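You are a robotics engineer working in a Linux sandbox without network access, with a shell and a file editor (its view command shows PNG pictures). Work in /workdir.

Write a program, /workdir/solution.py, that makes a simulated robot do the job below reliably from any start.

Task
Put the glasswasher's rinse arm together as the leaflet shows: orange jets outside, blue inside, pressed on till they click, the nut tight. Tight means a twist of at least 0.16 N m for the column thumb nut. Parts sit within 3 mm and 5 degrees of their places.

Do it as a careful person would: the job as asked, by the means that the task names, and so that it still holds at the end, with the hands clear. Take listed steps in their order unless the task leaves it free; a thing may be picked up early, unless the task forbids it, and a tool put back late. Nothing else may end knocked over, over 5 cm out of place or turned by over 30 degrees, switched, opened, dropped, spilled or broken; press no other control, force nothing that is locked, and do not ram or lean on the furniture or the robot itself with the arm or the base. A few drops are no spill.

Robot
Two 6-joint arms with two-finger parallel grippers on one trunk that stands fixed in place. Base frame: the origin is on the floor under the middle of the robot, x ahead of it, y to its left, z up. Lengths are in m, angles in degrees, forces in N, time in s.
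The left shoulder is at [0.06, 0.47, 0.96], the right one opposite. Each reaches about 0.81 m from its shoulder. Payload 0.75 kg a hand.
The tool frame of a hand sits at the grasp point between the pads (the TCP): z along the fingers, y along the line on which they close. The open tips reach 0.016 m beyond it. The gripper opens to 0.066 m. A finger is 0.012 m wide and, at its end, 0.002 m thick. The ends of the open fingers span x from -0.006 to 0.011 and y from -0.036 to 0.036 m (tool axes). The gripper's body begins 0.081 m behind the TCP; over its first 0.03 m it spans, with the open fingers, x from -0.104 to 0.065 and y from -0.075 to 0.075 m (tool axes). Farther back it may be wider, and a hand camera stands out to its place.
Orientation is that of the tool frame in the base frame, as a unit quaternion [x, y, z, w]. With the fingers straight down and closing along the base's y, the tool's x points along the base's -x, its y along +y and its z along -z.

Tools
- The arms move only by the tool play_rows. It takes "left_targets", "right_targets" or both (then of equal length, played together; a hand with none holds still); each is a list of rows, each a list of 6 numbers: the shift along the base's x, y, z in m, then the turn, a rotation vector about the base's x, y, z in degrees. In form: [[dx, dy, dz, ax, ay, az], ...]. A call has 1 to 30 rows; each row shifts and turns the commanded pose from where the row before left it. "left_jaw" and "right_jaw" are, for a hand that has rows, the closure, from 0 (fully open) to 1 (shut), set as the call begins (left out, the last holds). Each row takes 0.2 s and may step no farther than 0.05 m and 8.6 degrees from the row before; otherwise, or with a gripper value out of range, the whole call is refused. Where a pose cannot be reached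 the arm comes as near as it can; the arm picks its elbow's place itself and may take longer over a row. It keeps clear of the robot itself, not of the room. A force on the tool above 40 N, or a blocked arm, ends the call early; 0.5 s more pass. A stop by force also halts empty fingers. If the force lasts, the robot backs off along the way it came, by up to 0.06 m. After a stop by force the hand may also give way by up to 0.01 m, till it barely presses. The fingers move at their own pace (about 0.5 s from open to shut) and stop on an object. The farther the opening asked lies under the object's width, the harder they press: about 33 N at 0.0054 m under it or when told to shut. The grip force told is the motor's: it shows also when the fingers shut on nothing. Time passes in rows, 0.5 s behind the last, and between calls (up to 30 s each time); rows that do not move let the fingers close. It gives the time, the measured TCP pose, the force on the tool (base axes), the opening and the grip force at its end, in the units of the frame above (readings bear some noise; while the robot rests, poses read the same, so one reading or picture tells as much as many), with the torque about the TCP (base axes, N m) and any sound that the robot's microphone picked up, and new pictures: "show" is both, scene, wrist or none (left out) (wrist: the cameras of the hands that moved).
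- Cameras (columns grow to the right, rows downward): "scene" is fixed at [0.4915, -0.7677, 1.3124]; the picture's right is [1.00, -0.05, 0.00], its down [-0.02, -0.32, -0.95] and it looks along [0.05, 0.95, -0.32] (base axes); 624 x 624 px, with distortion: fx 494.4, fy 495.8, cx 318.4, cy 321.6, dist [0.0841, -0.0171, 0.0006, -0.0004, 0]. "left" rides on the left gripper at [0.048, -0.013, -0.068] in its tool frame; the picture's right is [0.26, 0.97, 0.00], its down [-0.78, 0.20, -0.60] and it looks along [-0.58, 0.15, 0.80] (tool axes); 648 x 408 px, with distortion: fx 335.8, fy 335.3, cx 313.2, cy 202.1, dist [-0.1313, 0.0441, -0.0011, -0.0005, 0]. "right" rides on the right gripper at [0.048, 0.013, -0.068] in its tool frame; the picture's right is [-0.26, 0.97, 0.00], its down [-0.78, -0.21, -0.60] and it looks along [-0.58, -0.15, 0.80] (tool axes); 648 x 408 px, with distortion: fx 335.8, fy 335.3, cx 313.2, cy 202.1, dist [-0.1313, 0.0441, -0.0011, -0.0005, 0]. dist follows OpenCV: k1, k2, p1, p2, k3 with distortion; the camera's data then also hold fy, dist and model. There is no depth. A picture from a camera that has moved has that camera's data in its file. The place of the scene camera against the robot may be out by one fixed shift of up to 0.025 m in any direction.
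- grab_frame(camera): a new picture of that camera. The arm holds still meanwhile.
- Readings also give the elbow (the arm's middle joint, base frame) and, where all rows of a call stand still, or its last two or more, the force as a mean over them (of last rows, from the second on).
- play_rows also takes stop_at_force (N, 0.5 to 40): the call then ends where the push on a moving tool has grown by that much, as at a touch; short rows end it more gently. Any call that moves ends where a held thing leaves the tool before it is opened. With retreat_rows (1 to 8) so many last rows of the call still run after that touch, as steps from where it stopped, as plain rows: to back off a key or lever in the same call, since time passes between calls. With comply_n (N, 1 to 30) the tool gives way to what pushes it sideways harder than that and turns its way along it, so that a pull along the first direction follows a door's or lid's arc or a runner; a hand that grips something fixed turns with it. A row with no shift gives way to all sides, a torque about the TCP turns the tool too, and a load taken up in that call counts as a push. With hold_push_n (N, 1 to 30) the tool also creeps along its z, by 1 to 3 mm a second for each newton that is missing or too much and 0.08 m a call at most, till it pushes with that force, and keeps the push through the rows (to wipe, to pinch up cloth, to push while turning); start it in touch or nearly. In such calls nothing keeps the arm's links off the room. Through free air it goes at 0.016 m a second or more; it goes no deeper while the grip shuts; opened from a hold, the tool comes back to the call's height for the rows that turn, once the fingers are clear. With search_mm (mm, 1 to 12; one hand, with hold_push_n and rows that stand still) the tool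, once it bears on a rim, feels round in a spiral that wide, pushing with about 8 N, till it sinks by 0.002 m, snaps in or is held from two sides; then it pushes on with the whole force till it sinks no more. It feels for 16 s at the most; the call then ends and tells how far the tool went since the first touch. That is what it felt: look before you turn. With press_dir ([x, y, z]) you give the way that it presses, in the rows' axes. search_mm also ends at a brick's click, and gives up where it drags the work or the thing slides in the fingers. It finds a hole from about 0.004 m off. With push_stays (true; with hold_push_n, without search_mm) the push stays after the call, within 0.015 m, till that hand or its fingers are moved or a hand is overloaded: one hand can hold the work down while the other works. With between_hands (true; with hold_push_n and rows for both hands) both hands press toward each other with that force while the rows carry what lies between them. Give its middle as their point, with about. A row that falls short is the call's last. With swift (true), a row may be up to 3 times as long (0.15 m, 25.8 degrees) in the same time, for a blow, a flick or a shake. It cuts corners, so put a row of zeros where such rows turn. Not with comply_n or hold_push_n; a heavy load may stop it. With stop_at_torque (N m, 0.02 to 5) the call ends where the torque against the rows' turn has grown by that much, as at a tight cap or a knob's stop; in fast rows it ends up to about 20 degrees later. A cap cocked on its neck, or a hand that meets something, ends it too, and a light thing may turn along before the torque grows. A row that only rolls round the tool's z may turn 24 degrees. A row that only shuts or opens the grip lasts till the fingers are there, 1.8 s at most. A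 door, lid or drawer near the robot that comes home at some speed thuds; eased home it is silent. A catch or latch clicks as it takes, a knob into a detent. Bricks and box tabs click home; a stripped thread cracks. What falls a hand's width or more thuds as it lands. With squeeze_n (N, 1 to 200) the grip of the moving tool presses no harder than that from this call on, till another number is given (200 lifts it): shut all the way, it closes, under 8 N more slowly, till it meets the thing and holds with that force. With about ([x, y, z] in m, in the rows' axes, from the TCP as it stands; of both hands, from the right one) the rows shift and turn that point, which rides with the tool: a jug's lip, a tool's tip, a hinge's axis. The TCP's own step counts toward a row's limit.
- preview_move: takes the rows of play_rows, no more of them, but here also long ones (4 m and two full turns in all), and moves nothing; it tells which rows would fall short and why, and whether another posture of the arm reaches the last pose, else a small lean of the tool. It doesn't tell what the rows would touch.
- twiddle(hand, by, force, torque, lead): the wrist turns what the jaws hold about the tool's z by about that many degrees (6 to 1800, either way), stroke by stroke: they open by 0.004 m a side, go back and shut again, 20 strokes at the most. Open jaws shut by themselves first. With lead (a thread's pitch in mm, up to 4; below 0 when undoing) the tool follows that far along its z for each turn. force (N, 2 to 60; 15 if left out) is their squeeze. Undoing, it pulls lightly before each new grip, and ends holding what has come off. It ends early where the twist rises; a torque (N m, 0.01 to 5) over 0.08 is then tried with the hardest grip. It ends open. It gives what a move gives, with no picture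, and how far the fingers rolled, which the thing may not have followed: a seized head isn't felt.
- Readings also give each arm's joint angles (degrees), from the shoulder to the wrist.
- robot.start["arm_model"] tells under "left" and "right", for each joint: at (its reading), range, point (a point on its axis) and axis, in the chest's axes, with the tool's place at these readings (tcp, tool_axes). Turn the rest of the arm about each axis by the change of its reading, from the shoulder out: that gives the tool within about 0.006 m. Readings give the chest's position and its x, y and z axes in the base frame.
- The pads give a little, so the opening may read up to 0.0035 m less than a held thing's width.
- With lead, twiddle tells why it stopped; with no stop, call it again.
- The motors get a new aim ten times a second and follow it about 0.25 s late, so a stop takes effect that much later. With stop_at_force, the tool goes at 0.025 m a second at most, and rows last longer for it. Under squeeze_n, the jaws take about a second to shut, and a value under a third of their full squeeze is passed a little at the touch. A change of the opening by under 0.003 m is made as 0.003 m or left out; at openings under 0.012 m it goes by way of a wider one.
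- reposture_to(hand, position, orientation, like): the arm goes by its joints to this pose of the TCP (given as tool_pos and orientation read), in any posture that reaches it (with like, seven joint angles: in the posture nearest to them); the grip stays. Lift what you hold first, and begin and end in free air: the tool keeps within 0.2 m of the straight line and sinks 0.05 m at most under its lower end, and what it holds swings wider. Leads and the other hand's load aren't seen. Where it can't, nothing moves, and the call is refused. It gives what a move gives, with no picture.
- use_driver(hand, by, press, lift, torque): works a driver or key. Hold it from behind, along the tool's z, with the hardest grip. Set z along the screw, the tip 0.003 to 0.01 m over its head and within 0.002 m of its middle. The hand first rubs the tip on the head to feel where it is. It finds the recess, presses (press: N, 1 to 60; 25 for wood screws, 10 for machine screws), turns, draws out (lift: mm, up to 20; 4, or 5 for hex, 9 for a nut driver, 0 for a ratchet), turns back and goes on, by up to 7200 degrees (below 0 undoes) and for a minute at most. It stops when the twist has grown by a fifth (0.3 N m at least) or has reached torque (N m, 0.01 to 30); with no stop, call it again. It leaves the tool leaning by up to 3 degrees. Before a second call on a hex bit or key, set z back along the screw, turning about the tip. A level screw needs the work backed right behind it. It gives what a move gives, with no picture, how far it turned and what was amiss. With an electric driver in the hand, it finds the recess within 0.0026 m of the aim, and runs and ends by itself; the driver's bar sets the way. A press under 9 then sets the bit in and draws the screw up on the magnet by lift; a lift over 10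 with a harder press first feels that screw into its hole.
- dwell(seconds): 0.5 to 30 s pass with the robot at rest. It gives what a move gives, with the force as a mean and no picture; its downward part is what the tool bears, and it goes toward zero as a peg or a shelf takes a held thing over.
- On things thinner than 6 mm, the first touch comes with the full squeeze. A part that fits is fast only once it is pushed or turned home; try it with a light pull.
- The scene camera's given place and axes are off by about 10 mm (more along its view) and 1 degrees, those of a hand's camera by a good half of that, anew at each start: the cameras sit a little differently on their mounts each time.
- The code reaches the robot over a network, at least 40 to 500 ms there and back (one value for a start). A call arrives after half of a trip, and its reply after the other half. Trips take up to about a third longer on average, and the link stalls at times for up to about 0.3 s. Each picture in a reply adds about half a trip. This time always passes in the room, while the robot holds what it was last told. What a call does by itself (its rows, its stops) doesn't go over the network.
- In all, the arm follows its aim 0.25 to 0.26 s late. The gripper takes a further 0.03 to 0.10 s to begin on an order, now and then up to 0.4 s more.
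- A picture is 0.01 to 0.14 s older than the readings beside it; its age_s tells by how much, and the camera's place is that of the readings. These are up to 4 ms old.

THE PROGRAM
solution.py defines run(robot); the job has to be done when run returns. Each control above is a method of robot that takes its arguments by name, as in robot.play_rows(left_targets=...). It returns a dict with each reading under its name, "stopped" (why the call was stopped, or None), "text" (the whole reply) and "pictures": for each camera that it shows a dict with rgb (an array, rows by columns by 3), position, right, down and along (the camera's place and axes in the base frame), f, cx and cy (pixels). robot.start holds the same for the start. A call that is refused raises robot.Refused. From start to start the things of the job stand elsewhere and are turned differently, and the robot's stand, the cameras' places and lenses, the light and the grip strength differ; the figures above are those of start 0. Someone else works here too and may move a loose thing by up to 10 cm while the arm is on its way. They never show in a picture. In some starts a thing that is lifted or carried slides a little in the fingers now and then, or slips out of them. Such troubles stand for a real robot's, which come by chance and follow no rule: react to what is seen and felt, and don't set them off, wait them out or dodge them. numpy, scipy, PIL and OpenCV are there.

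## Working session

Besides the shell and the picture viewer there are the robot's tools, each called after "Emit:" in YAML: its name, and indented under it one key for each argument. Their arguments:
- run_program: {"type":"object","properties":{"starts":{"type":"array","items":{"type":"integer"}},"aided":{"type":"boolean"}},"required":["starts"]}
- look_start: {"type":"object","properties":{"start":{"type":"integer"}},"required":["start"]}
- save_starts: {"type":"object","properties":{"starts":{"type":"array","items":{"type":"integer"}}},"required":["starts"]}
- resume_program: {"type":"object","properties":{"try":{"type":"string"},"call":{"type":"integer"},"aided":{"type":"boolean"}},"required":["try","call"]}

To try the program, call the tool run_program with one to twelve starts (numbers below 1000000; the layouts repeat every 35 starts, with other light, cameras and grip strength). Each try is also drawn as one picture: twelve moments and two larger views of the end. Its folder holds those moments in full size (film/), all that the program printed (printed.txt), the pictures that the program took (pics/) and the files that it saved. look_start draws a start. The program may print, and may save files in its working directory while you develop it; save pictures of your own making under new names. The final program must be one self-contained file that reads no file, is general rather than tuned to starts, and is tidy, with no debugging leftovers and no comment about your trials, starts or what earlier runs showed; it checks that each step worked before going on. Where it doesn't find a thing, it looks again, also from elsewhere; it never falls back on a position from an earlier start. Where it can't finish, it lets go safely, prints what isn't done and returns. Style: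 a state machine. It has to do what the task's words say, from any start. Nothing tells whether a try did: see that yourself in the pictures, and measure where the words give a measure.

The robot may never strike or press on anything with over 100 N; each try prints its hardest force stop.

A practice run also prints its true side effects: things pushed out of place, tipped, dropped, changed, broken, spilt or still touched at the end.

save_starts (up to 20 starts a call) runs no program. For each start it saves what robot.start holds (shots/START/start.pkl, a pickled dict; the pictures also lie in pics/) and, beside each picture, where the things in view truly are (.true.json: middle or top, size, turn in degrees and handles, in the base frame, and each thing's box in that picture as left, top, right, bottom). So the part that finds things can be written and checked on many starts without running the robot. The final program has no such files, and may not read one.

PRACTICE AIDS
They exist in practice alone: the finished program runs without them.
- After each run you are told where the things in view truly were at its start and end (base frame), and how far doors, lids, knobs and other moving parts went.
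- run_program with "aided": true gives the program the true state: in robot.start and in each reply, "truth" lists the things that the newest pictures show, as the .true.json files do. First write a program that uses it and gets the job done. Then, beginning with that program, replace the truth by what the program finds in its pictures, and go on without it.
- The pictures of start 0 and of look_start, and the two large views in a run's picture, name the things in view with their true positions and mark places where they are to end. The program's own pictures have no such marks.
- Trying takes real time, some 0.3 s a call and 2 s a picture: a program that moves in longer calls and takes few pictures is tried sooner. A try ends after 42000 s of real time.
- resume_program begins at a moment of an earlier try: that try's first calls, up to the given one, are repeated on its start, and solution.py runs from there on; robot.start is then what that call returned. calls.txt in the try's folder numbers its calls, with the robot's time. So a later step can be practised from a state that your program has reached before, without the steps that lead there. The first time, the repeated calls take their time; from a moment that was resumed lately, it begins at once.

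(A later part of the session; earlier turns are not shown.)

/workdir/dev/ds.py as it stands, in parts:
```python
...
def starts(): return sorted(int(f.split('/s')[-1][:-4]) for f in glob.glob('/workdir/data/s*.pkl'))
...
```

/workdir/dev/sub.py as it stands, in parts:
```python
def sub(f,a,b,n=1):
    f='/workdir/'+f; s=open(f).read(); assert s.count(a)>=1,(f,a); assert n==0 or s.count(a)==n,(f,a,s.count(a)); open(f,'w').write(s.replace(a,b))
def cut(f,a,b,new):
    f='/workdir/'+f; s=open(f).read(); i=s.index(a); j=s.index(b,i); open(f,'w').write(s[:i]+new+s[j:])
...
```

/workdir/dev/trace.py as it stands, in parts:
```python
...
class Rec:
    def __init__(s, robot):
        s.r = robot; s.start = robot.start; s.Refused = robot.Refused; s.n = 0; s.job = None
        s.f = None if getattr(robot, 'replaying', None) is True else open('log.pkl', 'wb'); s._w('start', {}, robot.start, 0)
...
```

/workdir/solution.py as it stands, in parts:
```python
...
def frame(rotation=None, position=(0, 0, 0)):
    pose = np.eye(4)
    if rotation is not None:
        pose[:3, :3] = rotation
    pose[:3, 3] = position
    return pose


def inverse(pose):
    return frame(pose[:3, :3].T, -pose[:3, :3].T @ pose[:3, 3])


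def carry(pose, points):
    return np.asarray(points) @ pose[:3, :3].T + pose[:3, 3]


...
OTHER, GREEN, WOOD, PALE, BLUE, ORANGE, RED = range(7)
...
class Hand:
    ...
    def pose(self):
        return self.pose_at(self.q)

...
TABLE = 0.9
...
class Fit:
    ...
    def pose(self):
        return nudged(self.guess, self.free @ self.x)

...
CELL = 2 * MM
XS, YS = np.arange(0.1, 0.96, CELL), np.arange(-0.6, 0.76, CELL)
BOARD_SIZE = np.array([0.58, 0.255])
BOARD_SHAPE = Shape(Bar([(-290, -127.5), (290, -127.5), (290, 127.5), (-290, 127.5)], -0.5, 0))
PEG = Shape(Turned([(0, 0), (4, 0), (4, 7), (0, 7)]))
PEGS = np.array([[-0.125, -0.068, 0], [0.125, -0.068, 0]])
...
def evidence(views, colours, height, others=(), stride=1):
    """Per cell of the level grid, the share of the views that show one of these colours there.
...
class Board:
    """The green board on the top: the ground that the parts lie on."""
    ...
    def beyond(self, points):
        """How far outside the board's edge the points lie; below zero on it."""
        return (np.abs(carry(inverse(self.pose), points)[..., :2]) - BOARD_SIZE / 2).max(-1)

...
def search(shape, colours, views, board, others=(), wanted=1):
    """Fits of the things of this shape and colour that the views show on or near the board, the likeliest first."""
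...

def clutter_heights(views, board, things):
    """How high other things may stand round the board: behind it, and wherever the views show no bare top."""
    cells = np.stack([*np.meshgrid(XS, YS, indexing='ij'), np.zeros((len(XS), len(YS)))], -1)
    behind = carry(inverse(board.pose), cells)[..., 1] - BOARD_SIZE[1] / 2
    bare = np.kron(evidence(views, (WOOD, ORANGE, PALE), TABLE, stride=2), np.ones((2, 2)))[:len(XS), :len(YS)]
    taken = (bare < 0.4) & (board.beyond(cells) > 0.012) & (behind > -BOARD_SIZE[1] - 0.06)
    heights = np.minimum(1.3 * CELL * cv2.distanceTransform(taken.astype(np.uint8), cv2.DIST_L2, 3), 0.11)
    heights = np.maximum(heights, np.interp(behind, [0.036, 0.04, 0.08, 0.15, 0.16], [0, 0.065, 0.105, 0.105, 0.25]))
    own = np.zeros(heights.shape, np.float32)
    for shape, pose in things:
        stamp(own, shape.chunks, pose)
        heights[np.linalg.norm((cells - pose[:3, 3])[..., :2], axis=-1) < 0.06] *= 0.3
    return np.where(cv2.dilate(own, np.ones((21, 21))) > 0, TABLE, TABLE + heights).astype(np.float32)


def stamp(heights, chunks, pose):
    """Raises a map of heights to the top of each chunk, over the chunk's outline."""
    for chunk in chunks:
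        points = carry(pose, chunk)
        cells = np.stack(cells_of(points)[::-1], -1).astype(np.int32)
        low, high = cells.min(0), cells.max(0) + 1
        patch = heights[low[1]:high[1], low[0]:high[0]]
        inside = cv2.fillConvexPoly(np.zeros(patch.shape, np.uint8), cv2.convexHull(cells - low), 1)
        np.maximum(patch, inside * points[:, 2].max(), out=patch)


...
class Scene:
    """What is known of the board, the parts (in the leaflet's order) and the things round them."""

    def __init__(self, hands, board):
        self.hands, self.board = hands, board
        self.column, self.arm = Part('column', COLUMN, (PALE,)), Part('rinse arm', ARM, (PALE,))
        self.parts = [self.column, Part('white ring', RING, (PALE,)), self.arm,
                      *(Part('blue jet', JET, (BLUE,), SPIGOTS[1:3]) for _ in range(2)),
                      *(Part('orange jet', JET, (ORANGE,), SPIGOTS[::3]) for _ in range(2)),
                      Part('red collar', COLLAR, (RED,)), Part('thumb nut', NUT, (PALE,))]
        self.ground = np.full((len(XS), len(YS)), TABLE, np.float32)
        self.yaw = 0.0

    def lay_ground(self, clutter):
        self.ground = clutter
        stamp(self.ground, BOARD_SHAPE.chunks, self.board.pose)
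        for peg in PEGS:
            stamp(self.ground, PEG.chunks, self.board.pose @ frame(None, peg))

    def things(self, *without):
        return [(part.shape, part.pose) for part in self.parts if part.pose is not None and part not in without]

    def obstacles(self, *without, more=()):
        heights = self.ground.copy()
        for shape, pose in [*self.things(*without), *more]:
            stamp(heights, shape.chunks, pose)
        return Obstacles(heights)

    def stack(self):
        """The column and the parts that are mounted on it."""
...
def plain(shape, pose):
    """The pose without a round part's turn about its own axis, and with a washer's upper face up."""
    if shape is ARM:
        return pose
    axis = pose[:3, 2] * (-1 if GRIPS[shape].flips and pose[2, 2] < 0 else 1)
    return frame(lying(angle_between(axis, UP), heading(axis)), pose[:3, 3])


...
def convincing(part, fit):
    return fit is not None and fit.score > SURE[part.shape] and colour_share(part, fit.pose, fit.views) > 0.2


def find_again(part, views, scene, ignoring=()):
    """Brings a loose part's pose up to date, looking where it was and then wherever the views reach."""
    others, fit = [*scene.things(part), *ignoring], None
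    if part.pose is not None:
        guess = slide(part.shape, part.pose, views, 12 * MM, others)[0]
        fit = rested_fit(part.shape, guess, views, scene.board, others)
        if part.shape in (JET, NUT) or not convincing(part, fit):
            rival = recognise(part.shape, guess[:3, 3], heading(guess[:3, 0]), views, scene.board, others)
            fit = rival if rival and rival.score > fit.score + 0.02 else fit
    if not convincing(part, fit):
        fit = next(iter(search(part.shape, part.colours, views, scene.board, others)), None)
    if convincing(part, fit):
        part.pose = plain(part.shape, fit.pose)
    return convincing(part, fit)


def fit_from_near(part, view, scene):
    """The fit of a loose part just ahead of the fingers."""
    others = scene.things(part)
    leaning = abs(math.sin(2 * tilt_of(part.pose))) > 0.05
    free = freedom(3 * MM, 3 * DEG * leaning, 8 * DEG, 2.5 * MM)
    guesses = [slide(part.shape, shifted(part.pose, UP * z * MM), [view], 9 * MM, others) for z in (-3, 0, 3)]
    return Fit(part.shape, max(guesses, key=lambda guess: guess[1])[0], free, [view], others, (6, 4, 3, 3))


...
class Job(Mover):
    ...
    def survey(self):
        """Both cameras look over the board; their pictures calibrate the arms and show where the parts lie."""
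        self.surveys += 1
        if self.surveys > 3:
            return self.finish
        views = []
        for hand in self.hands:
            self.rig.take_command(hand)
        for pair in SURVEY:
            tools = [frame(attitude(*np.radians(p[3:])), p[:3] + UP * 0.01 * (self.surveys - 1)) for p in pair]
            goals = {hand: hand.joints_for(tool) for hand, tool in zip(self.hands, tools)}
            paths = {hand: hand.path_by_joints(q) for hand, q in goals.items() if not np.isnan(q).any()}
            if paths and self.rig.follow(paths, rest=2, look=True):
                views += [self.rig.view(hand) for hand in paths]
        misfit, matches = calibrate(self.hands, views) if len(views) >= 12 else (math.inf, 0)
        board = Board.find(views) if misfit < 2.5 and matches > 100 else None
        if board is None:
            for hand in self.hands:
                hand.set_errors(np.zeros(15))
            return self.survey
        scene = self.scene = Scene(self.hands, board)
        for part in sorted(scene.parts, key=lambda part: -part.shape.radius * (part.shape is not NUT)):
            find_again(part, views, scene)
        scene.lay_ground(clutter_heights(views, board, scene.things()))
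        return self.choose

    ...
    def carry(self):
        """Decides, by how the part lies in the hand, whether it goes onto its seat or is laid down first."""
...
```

```bash
cd /workdir; ls dev data | head -150; cat dev/tfail.py; cat dev/tclut.py
```

```text
data:
clut10.npy
clut108.npy
clut11.npy
clut13.npy
clut14.npy
clut143.npy
clut15.npy
clut16.npy
clut178.npy
clut18.npy
clut2.npy
clut20.npy
clut21.npy
clut22.npy
clut23.npy
clut24.npy
clut25.npy
clut27.npy
clut28.npy
clut3.npy
clut30.npy
clut31.npy
clut32.npy
clut33.npy
clut35.npy
clut38.npy
clut4.npy
clut46.npy
clut47.npy
clut5.npy
clut52.npy
clut54.npy
clut6.npy
clut61.npy
clut64.npy
clut69.npy
clut7.npy
clut71.npy
clut73.npy
clut8.npy
clut9.npy
found10.pk
found108.pk
found11.pk
found13.pk
found14.pk
found143.pk
found15.pk
found16.pk
found178.pk
found18.pk
found2.pk
found20.pk
found21.pk
found22.pk
found23.pk
found24.pk
found25.pk
found27.pk
found28.pk
found3.pk
found30.pk
found31.pk
found32.pk
found33.pk
found35.pk
found38.pk
found4.pk
found46.pk
found47.pk
found5.pk
found52.pk
found54.pk
found6.pk
found61.pk
found64.pk
found69.pk
found7.pk
found71.pk
found73.pk
found8.pk
found9.pk
jets10.png
jets108.png
jets11.png
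jets13.png
jets14.png
jets143.png
jets15.png
jets16.png
jets178.png
jets18.png
jets2.png
jets20.png
jets21.png
jets22.png
jets23.png
jets24.png
jets25.png
jets27.png
jets28.png
jets3.png
jets30.png
jets31.png
jets32.png
jets33.png
jets35.png
jets38.png
jets4.png
jets46.png
jets47.png
jets5.png
jets52.png
jets54.png
jets6.png
jets61.png
jets64.png
jets69.png
jets7.png
jets71.png
jets73.png
jets8.png
jets9.png
s10.pkl
s108.pkl
s11.pkl
s13.pkl
s14.pkl
s143.pkl
s15.pkl
s16.pkl
s178.pkl
s18.pkl
s2.pkl
s20.pkl
s21.pkl
s22.pkl
s23.pkl
s24.pkl
s25.pkl
s27.pkl
s28.pkl
s3.pkl
s30.pkl
s31.pkl
s32.pkl
s33.pkl
s35.pkl
s38.pkl
import sys,os,cv2,numpy as np
sys.path.insert(0,'/workdir/dev')
from replay import *
run,n=sys.argv[1],int(sys.argv[2]); os.chdir('/workdir')
m=replay(f'runs/{run}',n)
job=m.JOB; sc=job.scene; part=job.part
pickle.dump(dict(errors=[h.errors for h in job.hands],q=[h.q for h in job.hands],board=sc.board.pose,ground=sc.ground,yaw=sc.yaw,parts=[(p.pose,p.spigot,p.mounted,p.done) for p in sc.parts],k=sc.parts.index(part),start=job.rig.robot.start),open(f'/workdir/data/state_{run}.pkl','wb'))
H=sc.obstacles(part).heights
im=cv2.applyColorMap(np.clip((H-0.9)/0.12*255,0,255).astype(np.uint8),cv2.COLORMAP_TURBO)
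i,j=m.cells_of(part.pose[:3,3]); cv2.circle(im,(int(j),int(i)),4,(255,255,255),1)
cv2.imwrite(f'/workdir/dev/h_{run}.png',cv2.resize(im[30:330,110:560][::-1,::-1],None,fx=1.5,fy=1.5,interpolation=0))
pl=sc.planner(part); g=pl.grips
print(m.pstr(part.pose), 'direct', np.isfinite(pl.direct).sum(1))
for hand in job.hands:
    t=g.tools(part.pose[None],g.holds)[0].reshape(-1,4,4); w=np.broadcast_to(g.widths[:,None],(len(g.holds),len(g.alike))).ravel()
    a=(np.abs(t[:,2,1])<0.5)&(t[:,2,2]<-0.49); b=a&np.isfinite(m.posture_costs(hand.joints_for(t))); c=b&np.isfinite(m.posture_costs(hand.joints_for(m.hover_over(t))))
    print(hand.side,a.sum(),b.sum(),c.sum())
    if c.any():
        for k in range(3):
            mg=np.full((3,2),-1.0); mg[:,0]=0; mg[k]=m.TIGHT[k]; print('  group',k,pl.obstacles.clear(t[c],w[c]+m.NARROW_SPARE,mg).sum())
        d=pl.obstacles.clear(t[c],w[c]+m.NARROW_SPARE,m.TIGHT); print('  all',d.sum(), np.round(m.pitch_of(g.holds)[np.flatnonzero(c)[d]//len(g.alike)]/m.DEG), pl.obstacles.clear(m.hover_over(t[c][d]),w[c][d]+m.NARROW_SPARE,m.TIGHT).sum() if d.any() else '')
    print('  onward',np.round(m.pitch_of(g.holds)/m.DEG)[np.isfinite(pl.staged[2][job.hands.index(hand)])])
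from ds import *
SH={'rinse column':COLUMN,'rinse arm':ARM,'bearing ring':RING,'thrust collar':COLLAR,'rinse jet':JET,'column thumb nut':NUT}
ims=[]
for st in starts():
    rig,H,V,L=survey(st); T=truth_of(V); b,found=pickle.load(open(f'data/found{st}.pk','rb')); board=Board(b); th=[(SH[n],p) for n,c,p in found]
    t=time.time(); hm=clutter_heights(V,board,th); np.save(f'data/clut{st}.npy',hm.astype(np.float32))
    stamp(hm,BOARD_SHAPE.chunks,b)
    for sh,p in th: stamp(hm,sh.chunks,p)
    im=cv2.applyColorMap(np.clip((hm-0.9)*1500,0,255).astype(np.uint8),cv2.COLORMAP_TURBO)
    for n,tt in T.items():
        for t_ in tt:
            if n in('cup of grounds','roasted bean jar','teal t-shirt','cupping bowl','bench brush'): i,j=cells_of(np.array(t_['centre'])); cv2.circle(im,(int(j),int(i)),5,(255,255,255),-1)
    if st in (35,8,54,61,69,108): ims.append(label(im[::-1,::-1].copy(),f'{st} {time.time()-t:.1f}s'))
sheet(ims,3)
```

```bash
cd /workdir && cat src/30_hand.py src/80_moving.py
```

```text
# ------------------------------------------------------------------ one arm with its hand and camera

FULL_OPENING = 0.066
# Each joint rests somewhere in a band round its command: friction sets the width, weight the middle.
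LAG_HALF_BAND = np.radians([0.12, 0.55, 0.42, 0.2, 0.21, 0.18])
LAG_MIDDLE = np.radians([0.0, -0.7, -0.35, 0.0, -0.1, 0.0])
LAG_PER_TORQUE = np.radians([0.25, 0.3, 0.34, 1.6, 0.65, 2.2])
SAG_AT_REST = np.radians([0.0, -0.6, -0.33, 0.0, -0.1, 0.0])
ROW_TURN = 8.2 * DEG
ROLL_TURN = 23 * DEG


class Setback(Exception):
    """A step didn't work out; the job goes on from a safe place."""


def nominal_mount(side):
    s = 1 if side == 'left' else -1
    axes = np.array([[0.2565 * s, 0.9665, 0], [-0.776, 0.2058 * s, -0.5965], [-0.5765, 0.153 * s, 0.8026]]).T
    return frame(Rotation.from_matrix(axes).as_matrix(), [0.0475, -0.013 * s, -0.0675])


def lifted(q, angle):
    """The joint readings with the whole arm raised at its shoulder."""
    return q - np.eye(6)[1] * angle


class Hand:
    """Takes true poses in the base frame and turns them into rows for the robot."""

    def __init__(self, rig, side, start):
        self.rig, self.side = rig, side
        self.set_errors(np.zeros(15))
        self.read(start)
        self.middle = LAG_MIDDLE.copy()
        self.sense = np.zeros(6)
        self.load = None
        self.shunned = []
        self.recover_command()

    def set_errors(self, errors):
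        """Six joint offsets, the shift of the arm's foot, and the shift and turn of the camera on its mount."""
        self.errors = np.array(errors)
        self.mount = nominal_mount(self.side) @ frame(rot_of(errors[12:15]), errors[9:12])

    def read(self, reply):
        q = np.radians(reply[self.side + '_joint angles'])[[0, 1, 3, 4, 5, 6]]
        if self.side == 'left':
            q = q * [-1, 1, 1, -1, 1, -1]
        told = frame(Rotation.from_quat(reply[self.side + '_orientation']).as_matrix(), reply[self.side + '_tool_pos'])
        weights = np.array([1 / (0.08 * MM)] * 3 + [1 / (0.05 * DEG)] * 3)
        system = np.vstack([jacobian(self.side, q) * weights[:, None], np.eye(6) / (0.035 * DEG)])
        misfit = np.r_[step_between(forward(self.side, q), told) * weights, np.zeros(6)]
        self.q = q + np.linalg.lstsq(system, misfit, rcond=None)[0]
        self.opening = float(reply[self.side + '_gripper_width'])
        self.force = np.array(reply[self.side + '_force'], float)
        _, points, axes = chain(self.side, self.q)
        self.torques = np.cross(axes, points[4] - points) @ self.force + axes @ reply[self.side + '_moment']

    def recover_command(self):
        """Works out from the motors' torques where the robot holds its command, as after a stop."""
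        self.command = self.q + SAG_AT_REST - LAG_PER_TORQUE * self.torques

    def pose_at(self, q):
        return shifted(forward(self.side, q + self.errors[:6]), self.errors[6:9])

    @property
    def pose(self):
        return self.pose_at(self.q)

    @property
    def tied(self):
        """Whether the hand holds a part that sits on its seat."""
        return bool(self.load and self.load.part.mounted)

    def joints_for(self, poses):
        """Joint readings at which the tool truly has a pose, or each of some poses; NaN where out of reach."""
        q = solve_joints(self.side, shifted(poses, -self.errors[6:9])) - self.errors[:6]
        return np.where(np.all((q >= JOINT_MIN) & (q <= JOINT_MAX), -1, keepdims=True), q, np.nan)

    def commands_along(self, path):
        """Commands that make the joints follow a path, allowing for the friction band of each."""
        commands, last = [], self.q
        lag = self.command - self.q
        for q in path:
            moving = np.abs(q - last) > 0.05 * DEG
            self.sense = np.where(moving, np.sign(q - last), self.sense)
            lag = np.where(moving, self.middle + self.sense * LAG_HALF_BAND, lag)
            last = np.where(moving, q, last)
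            commands.append(last + lag)
        return commands

    def rows_for(self, commands):
        """Rows through the commands, split where a step is too long, with the command that each row ends on."""
        rows, ends, last = [], [], self.command
        for command in commands:
            turn = ROLL_TURN if np.allclose(command[:5], last[:5]) else 8.5 * DEG
            for pieces in itertools.count(1):
                qs = np.linspace(last, command, pieces + 1)
                poses = [forward(self.side, q) for q in qs]
                steps = np.array([step_between(a, b) for a, b in zip(poses, poses[1:])])
                if np.linalg.norm(steps[:, :3], axis=1).max() < 0.048 and \
                        np.linalg.norm(steps[:, 3:], axis=1).max() < turn:
                    break
            rows += [[*map(float, s[:3]), *map(float, np.degrees(s[3:]))] for s in steps]
            ends += list(qs[1:])
            last = command
        return rows, ends

    def learn_lag(self, before):
        """Follows the middle of each friction band, from the joints that have just moved in free air."""
        moved = (self.q - before) * self.sense > 0.2 * DEG
        seen = self.command - self.q - self.sense * LAG_HALF_BAND
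        self.middle = np.where(moved, self.middle + 0.5 * (seen - self.middle), self.middle)

    def path_by_joints(self, goal, start=None, speed=0.2):
        start = self.q if start is None else start
        marks = [self.pose_at(q) for q in np.linspace(start, goal, 7)]
        steps = np.array([step_between(a, b) for a, b in zip(marks, marks[1:])])
        rows = 6 * max(np.linalg.norm(steps[:, :3], axis=1).max() / (0.2 * speed),
                       np.linalg.norm(steps[:, 3:], axis=1).max() / (0.95 * ROW_TURN))
        return list(np.linspace(start, goal, max(1, math.ceil(rows)) + 1)[1:])

    def path_straight(self, goal, start=None, speed=0.1):
        """Joint readings along a straight move of the tool; None if any of it is out of reach."""
        start = self.pose if start is None else start
        step = step_between(start, goal)
        rows = max(1, math.ceil(max(np.linalg.norm(step[:3]) / (0.2 * speed), np.linalg.norm(step[3:]) / ROW_TURN)))
        path = [self.joints_for(nudged(start, step * (k + 1) / rows)) for k in range(rows)]
        return None if np.isnan(path).any() else path

    def path_up(self, rise):
        return self.path_straight(shifted(self.pose, UP * rise)) or self.path_by_joints(lifted(self.q, rise / 0.4))


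class Rig:
    """The robot's two arms: sends their calls, keeps their readings and counts the jets that are heard to latch."""

    def __init__(self, robot):
        self.robot = robot
        self.reply = robot.start
        self.latched = 0
        self.hands = {side: Hand(self, side, robot.start) for side in SHOULDERS}

    def call(self, control, **arguments):
        try:
            self.reply = getattr(self.robot, control)(**arguments)
        except self.robot.Refused as refusal:
            raise Setback(f'the robot refused a move ({refusal})') from refusal
        heard = str(self.reply.get('heard'))
        self.latched += heard.count('snap') + heard.count('click') - heard.count('pop')
        for hand in self.hands.values():
            if hand.side + '_tool_pos' in self.reply:
                hand.read(self.reply)
        return self.reply

    def view(self, hand):
        return View(hand, self.reply['pictures'][hand.side])

    def fell_short(self):
        return bool(self.reply.get('stopped')) or 'out of reach' in self.reply['text']

    def play(self, commands, openings=None, rest=0, look=False, **options):
        """Plays each hand's commands (a dict by hand) together; False if the robot ended the move early."""
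        plans = {hand: hand.rows_for(path) for hand, path in commands.items()}
        length = max(len(rows) for rows, _ in plans.values()) + rest
        for first in range(0, length, 30):
            count = min(30, length - first)
            arguments = dict(options)
            for hand, (rows, ends) in plans.items():
                arguments[hand.side + '_targets'] = (rows[first:first + count] + [[0.0] * 6] * count)[:count]
                if openings and hand in openings:
                    arguments[hand.side + '_jaw'] = float(np.clip(1 - openings[hand] / FULL_OPENING, 0, 1))
            if look and first + count == length:
                arguments['show'] = 'wrist'
            self.call('play_rows', **arguments)
            if self.fell_short():
                for hand in plans:
                    hand.recover_command()
                return False
            for hand, (_, ends) in plans.items():
                if ends:
                    hand.command = ends[min(first + count, len(ends)) - 1]
        return True

    def take_command(self, hand):
        """Tells the robot anew where to hold a hand, so that both agree on it. Only in free air."""
        tool = forward(hand.side, hand.command)
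        try:
            self.call('reposture_to', hand=hand.side, position=tool[:3, 3].tolist(),
                      orientation=Rotation.from_matrix(tool[:3, :3]).as_quat().tolist(),
                      like=list(self.reply[hand.side + '_joint angles']))
        except Setback:
            hand.recover_command()

    def follow(self, paths, free=True, **options):
        """Moves each hand's joints along its path (a dict by hand)."""
        before = {hand: (path[-2] if len(path) > 1 else hand.q) for hand, path in paths.items() if path}
        done = self.play({hand: hand.commands_along(path) for hand, path in paths.items()}, **options)
        if done and free:
            for hand, q in before.items():
                hand.learn_lag(q)
        return done


# ------------------------------------------------------------------ moving a hand

PARKS = {side: frame(attitude(0), [0.3, shoulder[1], 1.157]) for side, shoulder in SHOULDERS.items()}


def parked(hand):
    return np.linalg.norm((hand.pose - PARKS[hand.side])[:3, 3]) < 0.03


class Load:
    """A part in a hand: its pose in the tool frame as it was taken and as last seen, and the opening that holds it."""

    def __init__(self, part, hold, opening):
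        self.part, self.taken, self.hold, self.opening = part, hold, hold, opening

    @property
    def points(self):
        skin = self.part.shape.skin
        return carry(self.hold, skin[::len(skin) // 150 + 1])


class Mover:
    """The moves that the job is made of. Each raises Setback if it is stopped or the load slips out."""

    def __init__(self, rig):
        self.rig, self.hands = rig, list(rig.hands.values())
        self.scene = None

    def outcome(self, hand, done, look):
        if hand.load and hand.opening < hand.load.opening - 4 * MM:
            raise Setback(f'the {hand.load.part.name} slipped out of the {hand.side} hand')
        if not done:
            reason = self.rig.reply.get('stopped') or 'out of reach'
            raise Setback(f"the {hand.side} hand's move ended early ({reason})")
        return self.rig.view(hand) if look else None

    def follow(self, hand, path, look=False, opening=None, free=True):
        done = self.rig.follow({hand: path}, free, openings=None if opening is None else {hand: opening},
                               rest=2 * look, look=look)
        return self.outcome(hand, done, look)

    def send(self, hand, commands, look=False, rest=1):
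        return self.outcome(hand, self.rig.play({hand: commands}, rest=rest + look, look=look), look)

    def send_both(self, commands, rest=1):
        done = self.rig.play(commands, rest=rest)
        for hand in commands:
            self.outcome(hand, done, False)

    def set_jaws(self, hand, opening, squeeze=200, look=False):
        done = self.rig.play({hand: []}, {hand: opening}, rest=3, look=look, squeeze_n=squeeze)
        return self.outcome(hand, done, look)

    def straight(self, hand, tool, speed):
        path = hand.path_straight(tool, speed=speed)
        if path is None:
            raise Setback(f'a pose is out of reach of the {hand.side} hand')
        return path

    def glide(self, hand, tool, speed=0.06, look=False, free=True):
        """Moves the tool straight to a pose."""
        return self.follow(hand, self.straight(hand, tool, speed), look, free=free)

    def drag(self, hand, tool, force):
        """Moves the tool straight to a pose against a resistance that takes this force."""
        commands = hand.commands_along(self.straight(hand, tool, 0.025))
        shares = np.minimum(1, np.arange(1, len(commands) + 1) / 3)[:, None]
        self.send(hand, list(commands + shares * self.pushing(hand, force)), rest=2)

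    def travel(self, hand, goal, look=False, opening=None):
        """Takes a hand to joint readings by a free way. The other hand is parked, unless it holds a mounted part."""
        if np.isnan(goal).any():
            raise Setback(f'a pose is out of reach of the {hand.side} hand')
        for other in self.hands:
            if other is not hand and not other.tied:
                self.park(other)
        return self.take_route(hand, goal, look, opening)

    def park(self, hand):
        if not parked(hand):
            self.take_route(hand, hand.joints_for(PARKS[hand.side]))

    def take_route(self, hand, goal, look=False, opening=None):
        obstacles = self.scene.obstacles(hand.load and hand.load.part)
        for other in self.hands:
            if other.tied:
                obstacles = obstacles.with_arm(other.side, other.q)
        corners = find_route(hand, goal, obstacles, max(hand.opening, opening or 0), hand.load and hand.load.points)
        if corners is None:
            raise Setback(f'the {hand.side} hand has no free way')
        path = []
        for start, corner in zip([hand.q] + corners, corners):
            path += path[-1:] + hand.path_by_joints(corner, start)
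        return self.follow(hand, path, look, opening)

    def draw_off(self, hand):
        """Takes a hand up from wherever it has stopped. An empty one first opens a little and backs out."""
        if not hand.load:
            self.rig.play({hand: []}, {hand: min(FULL_OPENING, hand.opening + 0.012)}, rest=2, squeeze_n=200)
            back = hand.path_straight(hand.pose @ frame(None, -0.02 * UP), speed=0.05)
            self.rig.follow({hand: back or [hand.q]}, free=False)
        rise = max(0.015, 1.02 - hand.pose[2, 3]) + (0.02 if hand.load else 0)
        self.rig.follow({hand: hand.path_up(rise)}, free=False)
        self.rig.take_command(hand)

    def set_down(self, hand):
        """Lowers what a hand holds till it rests on something, and lets go of it there."""
        if hand.load:
            try:
                self.lower(hand, hand.pose, np.arange(0, -0.3, -0.008), (0, 0, 0))
            finally:
                hand.load = None
                self.draw_off(hand)

    def settle(self, hand, tool, tolerance, point=(0, 0, 0), slack=2.5 * MM, tries=4):
        """Corrects the command till a point of the tool is where it would be at a pose, with some slack in height."""
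        for _ in range(tries):
            error = carry(hand.pose, point) - carry(tool, point)
            goal = hand.joints_for(shifted(tool, UP * np.clip(error[2], -0.7 * slack, 0.7 * slack)))
            if np.isnan(goal).any() or (math.hypot(*error[:2]) < tolerance and abs(error[2]) < slack):
                break
            self.send(hand, [hand.command + 0.9 * (goal - hand.q)])

    def lower(self, hand, tool, heights, point, stirs=()):
        """Takes a point of the tool down through heights above its place at a pose, till it is held up.

        There it stirs round in circles of the given radii, to get past. Returns the height that it has come to.
        """
        def error():
            return carry(hand.pose, point) - carry(tool, point)

        for height in heights:
            self.glide(hand, shifted(tool, UP * height), 0.025, free=False)
            aside = np.zeros(2)
            for radius in stirs:
                if error()[2] > height + 4 * MM:
                    aside = np.clip(aside - 0.8 * error()[:2], -4 * MM, 4 * MM)
                    self.stir(hand, shifted(tool, np.r_[aside, max(error()[2] - 12 * MM, -6 * MM)]), radius)
            if error()[2] > height + 4 * MM:
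                break
        return error()[2]

    def stir(self, hand, tool, radius):
        offsets = [0 * UP] + [radius * level(a) for a in np.radians(np.arange(0, 361, 45))] + [0 * UP]
        path = hand.joints_for(np.array([shifted(tool, offset) for offset in offsets]))
        if not np.isnan(path).any():
            self.follow(hand, list(path), free=False)

    def pushing(self, hand, force, point=(0, 0, 0)):
        """What to add to the command for the soft arm to push with a force at a point of the tool."""
        return LAG_PER_TORQUE * (jacobian(hand.side, hand.q, point)[:3].T @ force)

    def relax(self, hand):
        """Takes the push off a hand that bears on something."""
        self.send(hand, [hand.q + hand.middle])

    def let_go(self, openings):
        """Opens some hands while what is left of their push is taken off, so that they never pull on what they held."""
        for hand in openings:
            hand.load = None
        done = self.rig.play({hand: [hand.q + hand.middle] for hand in openings}, openings, rest=2, squeeze_n=200)
        for hand in openings:
            self.outcome(hand, done, False)

    def roll(self, hand, angle, look=False):
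        """Turns the last joint alone, to an angle."""
        steps = max(1, math.ceil(abs(angle - hand.command[5]) / (22 * DEG)))
        angles = np.linspace(hand.command[5], angle, steps + 1)[1:]
        return self.send(hand, [np.r_[hand.command[:5], a] for a in angles], look)
```

```bash
cd /workdir/dev && cat sub.py; cat ds.py | head -40; cat tplan.py | head -50; cat judge.py | head -60; ls /workdir/runs/032_start727 /workdir/runs/030_start725; ls /workdir/data | grep -v -e clut -e found -e jets -e '^s[0-9]'
```

```text
def sub(f,a,b,n=1):
    f='/workdir/'+f; s=open(f).read(); assert s.count(a)>=1,(f,a); assert n==0 or s.count(a)==n,(f,a,s.count(a)); open(f,'w').write(s.replace(a,b))
def cut(f,a,b,new):
    f='/workdir/'+f; s=open(f).read(); i=s.index(a); j=s.index(b,i); open(f,'w').write(s[:i]+new+s[j:])
H,C,SH,F,P,S,M,V,J,T=['src/'+n+'.py' for n in '30_hand 40_calibration 50_shapes 60_finding 70_planning 75_scene 80_moving 85_seeing 90_job'.split()]+['dev/trace.py']
"""datasets: calibrated surveys"""
from ov import *
class R: pass
def raw(run,n=8):
    L=load(f'{run}/log.pkl'); r=R(); r.start=L[0][2]; rig=Rig(r); H=list(rig.hands.values()); V=[]
    for name,kw,rep,dt in L[1:]:
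        if len(V)>=2*n: break
        if rep.get('pictures') and len(rep['pictures'])>=2:
            for h in H: h.read(rep); v=View(h,rep['pictures'][h.side]); v.truth=rep.get('truth'); V.append(v)
    return rig,H,V,L
def survey(s):
    d=pickle.load(open(f'/workdir/data/s{s}.pkl','rb')); rig,H,V,L=raw(d['run'])
    for h,e in zip(H,d['errors']): h.set_errors(e)
    for v in V: v.locate()
    return rig,H,V,L
def starts(): return sorted(int(f.split('/s')[-1][:-4]) for f in glob.glob('/workdir/data/s*.pkl'))
def truth_of(V):
    T={}
    for v in V:
        for t in v.truth or []:
            J=T.setdefault(t['name'],[])
            if 'centre' in t: J[:]=[j for j in J if np.linalg.norm(np.subtract(j['centre'],t['centre']))>0.012]+[t]
    return T
if __name__=='__main__':
    for run in sys.argv[1:]:
        s=int(run.split('start')[-1])
        if os.path.exists(f'/workdir/data/s{s}.pkl'): continue
        try:
            if load(f'{run}/log.pkl')[0][2]['clock']>0: continue
            rig,H,V,L=raw(run)
            if len(V)<16: continue
            t=time.time(); o=calibrate(H,V); print(run,o,round(time.time()-t,1),flush=True)
            pickle.dump(dict(run=os.path.abspath(run),errors=[h.errors for h in H]),open(f'/workdir/data/s{s}.pkl','wb'))
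        except Exception as e: print(run,'ERR',e)
from ds import *
def scene_of(st):
    d=pickle.load(open(f'/workdir/data/s{st}.pkl','rb')); f=open(d['run']+'/log.pkl','rb'); r=R(); r.start=pickle.load(f)[2]; rig=Rig(r); H=list(rig.hands.values())
    for h,e in zip(H,d['errors']): h.set_errors(e)
    b,found=pickle.load(open(f'/workdir/data/found{st}.pk','rb')); sc=Scene(H,Board(b)); sc.lay_ground(np.load(f'/workdir/data/clut{st}.npy').astype(np.float32))
    order=[0,2,1,4,5,6,7,3,8]
    for p,k in zip(sc.parts,order): p.pose=found[k][2]
    for h in H: h.q=h.joints_for(P([0.3,0.47*(1 if h.side=='left' else -1),1.157],0,0))
    return sc,H
def desc(c): return f"{c.hand.side[0].upper()}{pitch_of(c.hold)/DEG:.0f}{'e' if abs(c.hold[1,2])>.5 else ''}{'T' if abs(c.hold[1,0])>.6 and c.width>0.04 else ''}{'n' if c.opening-c.width<0.012 else ''}"
def simulate(st):
    sc,H=scene_of(st); o=[]; t0=time.time(); col=sc.column
    to=sc.best_stand(); d=np.linalg.norm((to-col.pose[:3,3])[:2]); o.append(f"drag {d*1000:.0f} in{-sc.board.beyond(to)*1000:.0f}"); nre=0; bad=0
    if d>0.012: c=plan_slide(H,sc.obstacles(col),col.pose,(to-col.pose[:3,3])*[1,1,0]); o.append(f'sl{desc(c)}({c.cost:.0f})')
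    col.pose=frame(None,to)
    for part in sc.parts[1:]:
        if part.shape not in (ARM,): part.pose=frame(lying(tilt_of(part.pose),heading(part.pose[:3,2])),part.pose[:3,3])
        s=part.name.split()[0 if part.shape is JET else -1][:4]+':'
        pl=sc.planner(part)
        for k in range(5):
            c=pl.pick(part.pose)
            if not np.isfinite(c.cost): s+='!!NOPICK'; bad+=1; break
            s+=desc(c)+(f'({c.cost:.0f})' if k==0 else ''); h=c.hand; q0=h.q
            g=h.joints_for(hover_over(c.tool))
            if find_route(h,g,sc.obstacles(),c.opening) is None: s+='!!noroute'
            h.q=g; hold=inverse(c.tool)@part.pose
            if pl.grips.flips and hold[2,2]>0: hold=hold@FLIP
            p=pl.place(h,hold,c.width,bool(pl.grips.mountable(hold,0.02)))
            if p is None or not np.isfinite(p.cost): s+='!!NOPLACE'; bad+=1; break
            g=h.joints_for(p.seat.lookout(h,p.tool,part.shape) if p.seat else hover_over(p.tool))
            if find_route(h,g,pl.obstacles,c.width,carry(hold,part.shape.skin[::9])) is None: s+='!!noroute2'
            part.pose=p.tool@hold; h.q=g
            if p.seat:
                sc.mount(part,p.seat.spigot)
                if part.shape is ARM: s+=f'@{heading(part.pose[:3,0])/DEG%180:.0f}'
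                break
            s+=f'>[{part.pose[0,3]*100:.0f},{part.pose[1,3]*100:.0f}]'; nre+=1
        if not part.mounted:
            seat=sc.seats(part)[0]; part.pose=seat.pose; sc.mount(part,seat.spigot)
        if part in (sc.parts[4],sc.parts[6]):
            jets=[j for j in sc.parts if j.name==part.name]; cs=plan_pair(H,sc.obstacles(*jets),[j.pose for j in jets])
            s+=' PAIR:'+('!!NONE' if cs is None else ''.join(f'{desc(c)}({c.cost:.0f})' for c in cs.values()))
            if cs:
                a,b=cs.values(); b.hand.q=b.hand.joints_for(PARKS[b.hand.side])
                if find_route(b.hand,b.hand.joints_for(hover_over(b.tool)),sc.obstacles().with_arm(a.hand.side,a.hand.joints_for(a.tool)),0.05) is None: s+='!!noroute3'
        o.append(s)
    print(st,f'{time.time()-t0:.0f}s re{nre}',' '.join(o),flush=True)
if __name__=='__main__':
    for st in map(int,sys.argv[1:]) if sys.argv[1:] else [s for s in starts() if s not in (38,73,108,143,178,46)]: simulate(st)
"""judge.py RUN... : from the aided truth in the logs, the last seen state of every part, snaps heard, and the nut's twist"""
import pickle,sys,glob,os,re,numpy as np
def load(d):
    out=[]
    with open(f'{d}/log.pkl','rb') as f:
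        while True:
            try:
                x=pickle.load(f)
                if 'refused' not in x[2]: out.append(x)
            except EOFError: return out
for d in sorted(sum([glob.glob(f'runs/{a}_*') for a in sys.argv[1:]],[])):
    L=load(d); txt=open(f'{d}/log.txt').read(); heard=' '.join(str(x[2].get('heard') or '') for x in L)
    last={};tilt=0
    for x in L:
        T=x[2].get('truth') or []
        for t in T:
            if t['name'] in('bearing ring','rinse arm','thrust collar','column thumb nut','rinse column'): last[t['name'].split()[-1]]=t
            if t['name']=='rinse column': tilt=max(tilt,t['tilt'])
        js=[t for t in T if t['name']=='rinse jet']
        if len(js)==4: last['jets']=js; n4=x[2]['clock']
    c=np.array(last['column']['centre'][:2])
    f=lambda t:f"{np.linalg.norm(np.array(t['centre'][:2])-c)*1000:.0f}/{t['centre'][2]*1000:.0f}"
    tau=re.findall(r'tau (\S+)',txt)
    print(os.path.basename(d),*[k+' '+f(last[k]) for k in('ring','arm','collar','nut') if k in last],'jets',*sorted(f(t) for t in last.get('jets',[])),f"@{n4-L[-1][2]['clock']:.0f}s",'snap',heard.count('snap'),'pop',heard.count('pop'),'thud',heard.count('thud'),'crack',heard.count('crack'),'tau',tau[-1:],'tip',tilt,'pairs',txt.count('== press_home'))
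/workdir/runs/030_start725:
calls.txt
film
film.png
pics
printed.txt
solution.py

/workdir/runs/032_start727:
calls.txt
film
film.png
fit
log.pkl
log.txt
pics
printed.txt
solution.py
state_024_start373.pkl
state_024_start384.pkl
```

```bash
cd /workdir && cat > dev/moves.py <<'EOF'
"""moves.py RUN...: jumps of loose things between sightings, while no hand was low"""
import pickle,sys,glob,os,numpy as np
def load(d):
    with open(f'{d}/log.pkl','rb') as f:
        while True:
            try: x=pickle.load(f)
            except Exception: return
            if 'refused' not in x[2]: yield x
for d in sorted(sum([glob.glob(f'runs/{a}_*') for a in sys.argv[1:]],[])):
    if not os.path.exists(f'{d}/log.pkl'): continue
    last={}; out=[]; touched=[]
    for x in load(d):
        r=x[2]
        for s in('left','right'):
            if s+'_tool_pos' in r and r[s+'_tool_pos'][2]<0.955: touched.append((r['clock'],np.array(r[s+'_tool_pos'][:2])))
        T=[t for t in (r.get('truth') or []) if 'centre' in t]
        for n in('bearing ring','thrust collar','column thumb nut','rinse arm','rinse column'):
            for t in T:
                if t['name']==n:
                    c=np.array(t['centre'])
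                    if n in last:
                        c0,t0=last[n]
                        if np.linalg.norm(c-c0)>0.015 and c0[2]<0.95+0.03*('column'==n[-6:]) and not any(tt>=t0-3 and np.linalg.norm(p-c0[:2])<0.04 for tt,p in touched) and abs(c[2]-c0[2])<0.02 and 'rinse column'!=n:
                            out.append(f"{n.split()[-1]} {np.round(c0,3).tolist()}->{np.round(c,3).tolist()} {np.linalg.norm(c-c0)*1000:.0f}mm t{t0:.0f}-{r['clock']:.0f}")
                    last[n]=(c,r['clock'])
    if out: print(os.path.basename(d),*out,flush=True)
EOF
python dev/moves.py 022 023 024 025 026 027 028 029 031 032 2>&1 | cut -c1-260
```

```text
023_start20 ring [0.522, 0.263, 0.918]->[0.461, 0.254, 0.918] 62mm t113-115
023_start8 nut [0.405, -0.221, 0.919]->[0.458, -0.172, 0.919] 72mm t517-521
024_start383 arm [0.548, 0.14, 0.925]->[0.536, 0.225, 0.925] 86mm t96-103
025_start373 ring [0.466, 0.434, 0.918]->[0.49, 0.386, 0.918] 54mm t78-80
025_start407 collar [0.54, 0.033, 0.917]->[0.59, 0.004, 0.917] 58mm t497-500
026_start417 ring [0.49, 0.383, 0.929]->[0.504, 0.741, 0.917] 358mm t109-110 ring [0.504, 0.741, 0.917]->[0.506, 0.793, 0.916] 52mm t110-112
026_start420 collar [0.386, -0.012, 0.913]->[0.368, -0.027, 0.905] 25mm t118-120
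027_start461 ring [0.364, 0.014, 0.918]->[0.414, -0.031, 0.918] 67mm t83-87
027_start469 collar [0.572, 0.178, 0.917]->[0.552, 0.249, 0.917] 74mm t715-719
029_start712 arm [0.53, 0.04, 0.925]->[0.546, -0.01, 0.925] 52mm t131-142
029_start713 arm [0.568, 0.112, 0.925]->[0.518, 0.148, 0.925] 62mm t98-99
029_start714 nut [0.493, 0.028, 0.919]->[0.454, -0.019, 0.919] 61mm t619-625
032_start727 collar [0.62, 0.069, 0.905]->[0.682, 0.069, 0.905] 62mm t556-562
```

```bash
cd /workdir/dev && cat > e1.py <<'EOF'
from sub import *
cut(F,'def clutter_heights(','def stamp(','''def clutter_heights(views, board):
    """How high other things may stand round the board: behind it, and wherever the views show no bare top."""
    behind = carry(inverse(board.pose), GRID)[..., 1] - BOARD_SIZE[1] / 2
    bare = np.kron(evidence(views, (WOOD, ORANGE, PALE), TABLE, stride=2), np.ones((2, 2)))[:len(XS), :len(YS)]
    taken = (bare < 0.4) & (board.beyond(GRID) > 0.012) & (behind > -BOARD_SIZE[1] - 0.06)
    heights = np.minimum(1.3 * CELL * cv2.distanceTransform(taken.astype(np.uint8), cv2.DIST_L2, 3), 0.11)
    return np.maximum(heights, np.interp(behind, [0.036, 0.04, 0.08, 0.15, 0.16], [0, 0.065, 0.105, 0.105, 0.25]))


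''')
sub(F,'''XS, YS = np.arange(0.1, 0.96, CELL), np.arange(-0.6, 0.76, CELL)
''','''XS, YS = np.arange(0.1, 0.96, CELL), np.arange(-0.6, 0.76, CELL)
GRID = np.dstack(np.meshgrid(XS, YS, 0, indexing='ij'))
''')
sub(S,'''    def __init__(self, hands, board):
        self.hands, self.board = hands, board
''','''    def __init__(self, hands, board, clutter):
        self.hands, self.board, self.clutter = hands, board, clutter
''')
cut(S,'        self.ground = np.full((len(XS)','    def things(','''        self.yaw = 0.0
        self.lay_ground()

    def lay_ground(self):
        self.ground = (TABLE + self.clutter).astype(np.float32)
        stamp(self.ground, BOARD_SHAPE.chunks, self.board.pose)
        for peg in PEGS:
            stamp(self.ground, PEG.chunks, self.board.pose @ frame(None, peg))

    def make_room(self, part):
        """Where a part has turned up there is no clutter, and whatever is next to it is taken to be low."""
        own = np.zeros(self.clutter.shape, np.float32)
        stamp(own, part.shape.chunks, part.pose)
        self.clutter[np.linalg.norm((GRID - part.pose[:3, 3])[..., :2], axis=-1) < 0.06] *= 0.3
        self.clutter[cv2.dilate(own, np.ones((21, 21))) > 0] = 0
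        self.lay_ground()

''')
sub(J,'''        scene = self.scene = Scene(self.hands, board)
''','''        scene = self.scene = Scene(self.hands, board, clutter_heights(views, board))
''')
sub(J,'''        scene.lay_ground(clutter_heights(views, board, scene.things()))
''','')
cut(V,'    if not convincing(part, fit):\n        fit = next(iter(search','def fit_from_near','''    if convincing(part, fit):
        part.pose = plain(part.shape, fit.pose)
        return True
    fit = next(iter(search(part.shape, part.colours, views, scene.board, others)), None)
    if convincing(part, fit):
        part.pose = plain(part.shape, fit.pose)
        scene.make_room(part)
    return convincing(part, fit)


''')
EOF
python e1.py && cat build.py && grep -n "lay_ground\|clutter" trace.py inject.py; cp ../solution.py /tmp/keep.py; python build.py trace; cp ../final_030.py ../solution.py; grep -c . tab.txt; python - <<'EOF'
import pickle,glob,numpy as np,sys
sys.path.insert(0,'/workdir/dev')
from ds import *
for st in starts():
    b,found=pickle.load(open(f'/workdir/data/found{st}.pk','rb')); B=Board(b)
    o=[f"{n.split()[-1]}{np.round(p[:2,3],2).tolist()}b{B.beyond(p[:3,3])*1000:.0f}" for n,c,p in found if B.beyond(p[:3,3])>-0.005]
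    if o: print(st,st%35,np.round(b[:2,3],2),*o)
EOF
```

```text
import glob,sys
src=''.join(open(f).read() for f in sorted(glob.glob('/workdir/src/*.py'))).rstrip()+'\n'
open('/workdir/dev/lib.py','w').write(src)
if 'final' in sys.argv: open('/workdir/solution.py','w').write(src)
if 'trace' in sys.argv: open('/workdir/solution.py','w').write(src+open('/workdir/dev/trace.py').read())
if 'inject' in sys.argv: open('/workdir/solution.py','a').write(open('/workdir/dev/inject.py').read())
420Traceback (most recent call last):
  File "<stdin>", line 4, in <module>
  File "/workdir/dev/ds.py", line 16, in starts
    def starts(): return sorted(int(f.split('/s')[-1][:-4]) for f in glob.glob('/workdir/data/s*.pkl'))
                         ~~~~~~^^^^^^^^^^^^^^^^^^^^^^^^^^^^^^^^^^^^^^^^^^^^^^^^^^^^^^^^^^^^^^^^^^^^^^^^
  File "/workdir/dev/ds.py", line 16, in <genexpr>
    def starts(): return sorted(int(f.split('/s')[-1][:-4]) for f in glob.glob('/workdir/data/s*.pkl'))
                                ~~~^^^^^^^^^^^^^^^^^^^^^^^^
ValueError: invalid literal for int() with base 10: 'tate_024_start384'
```

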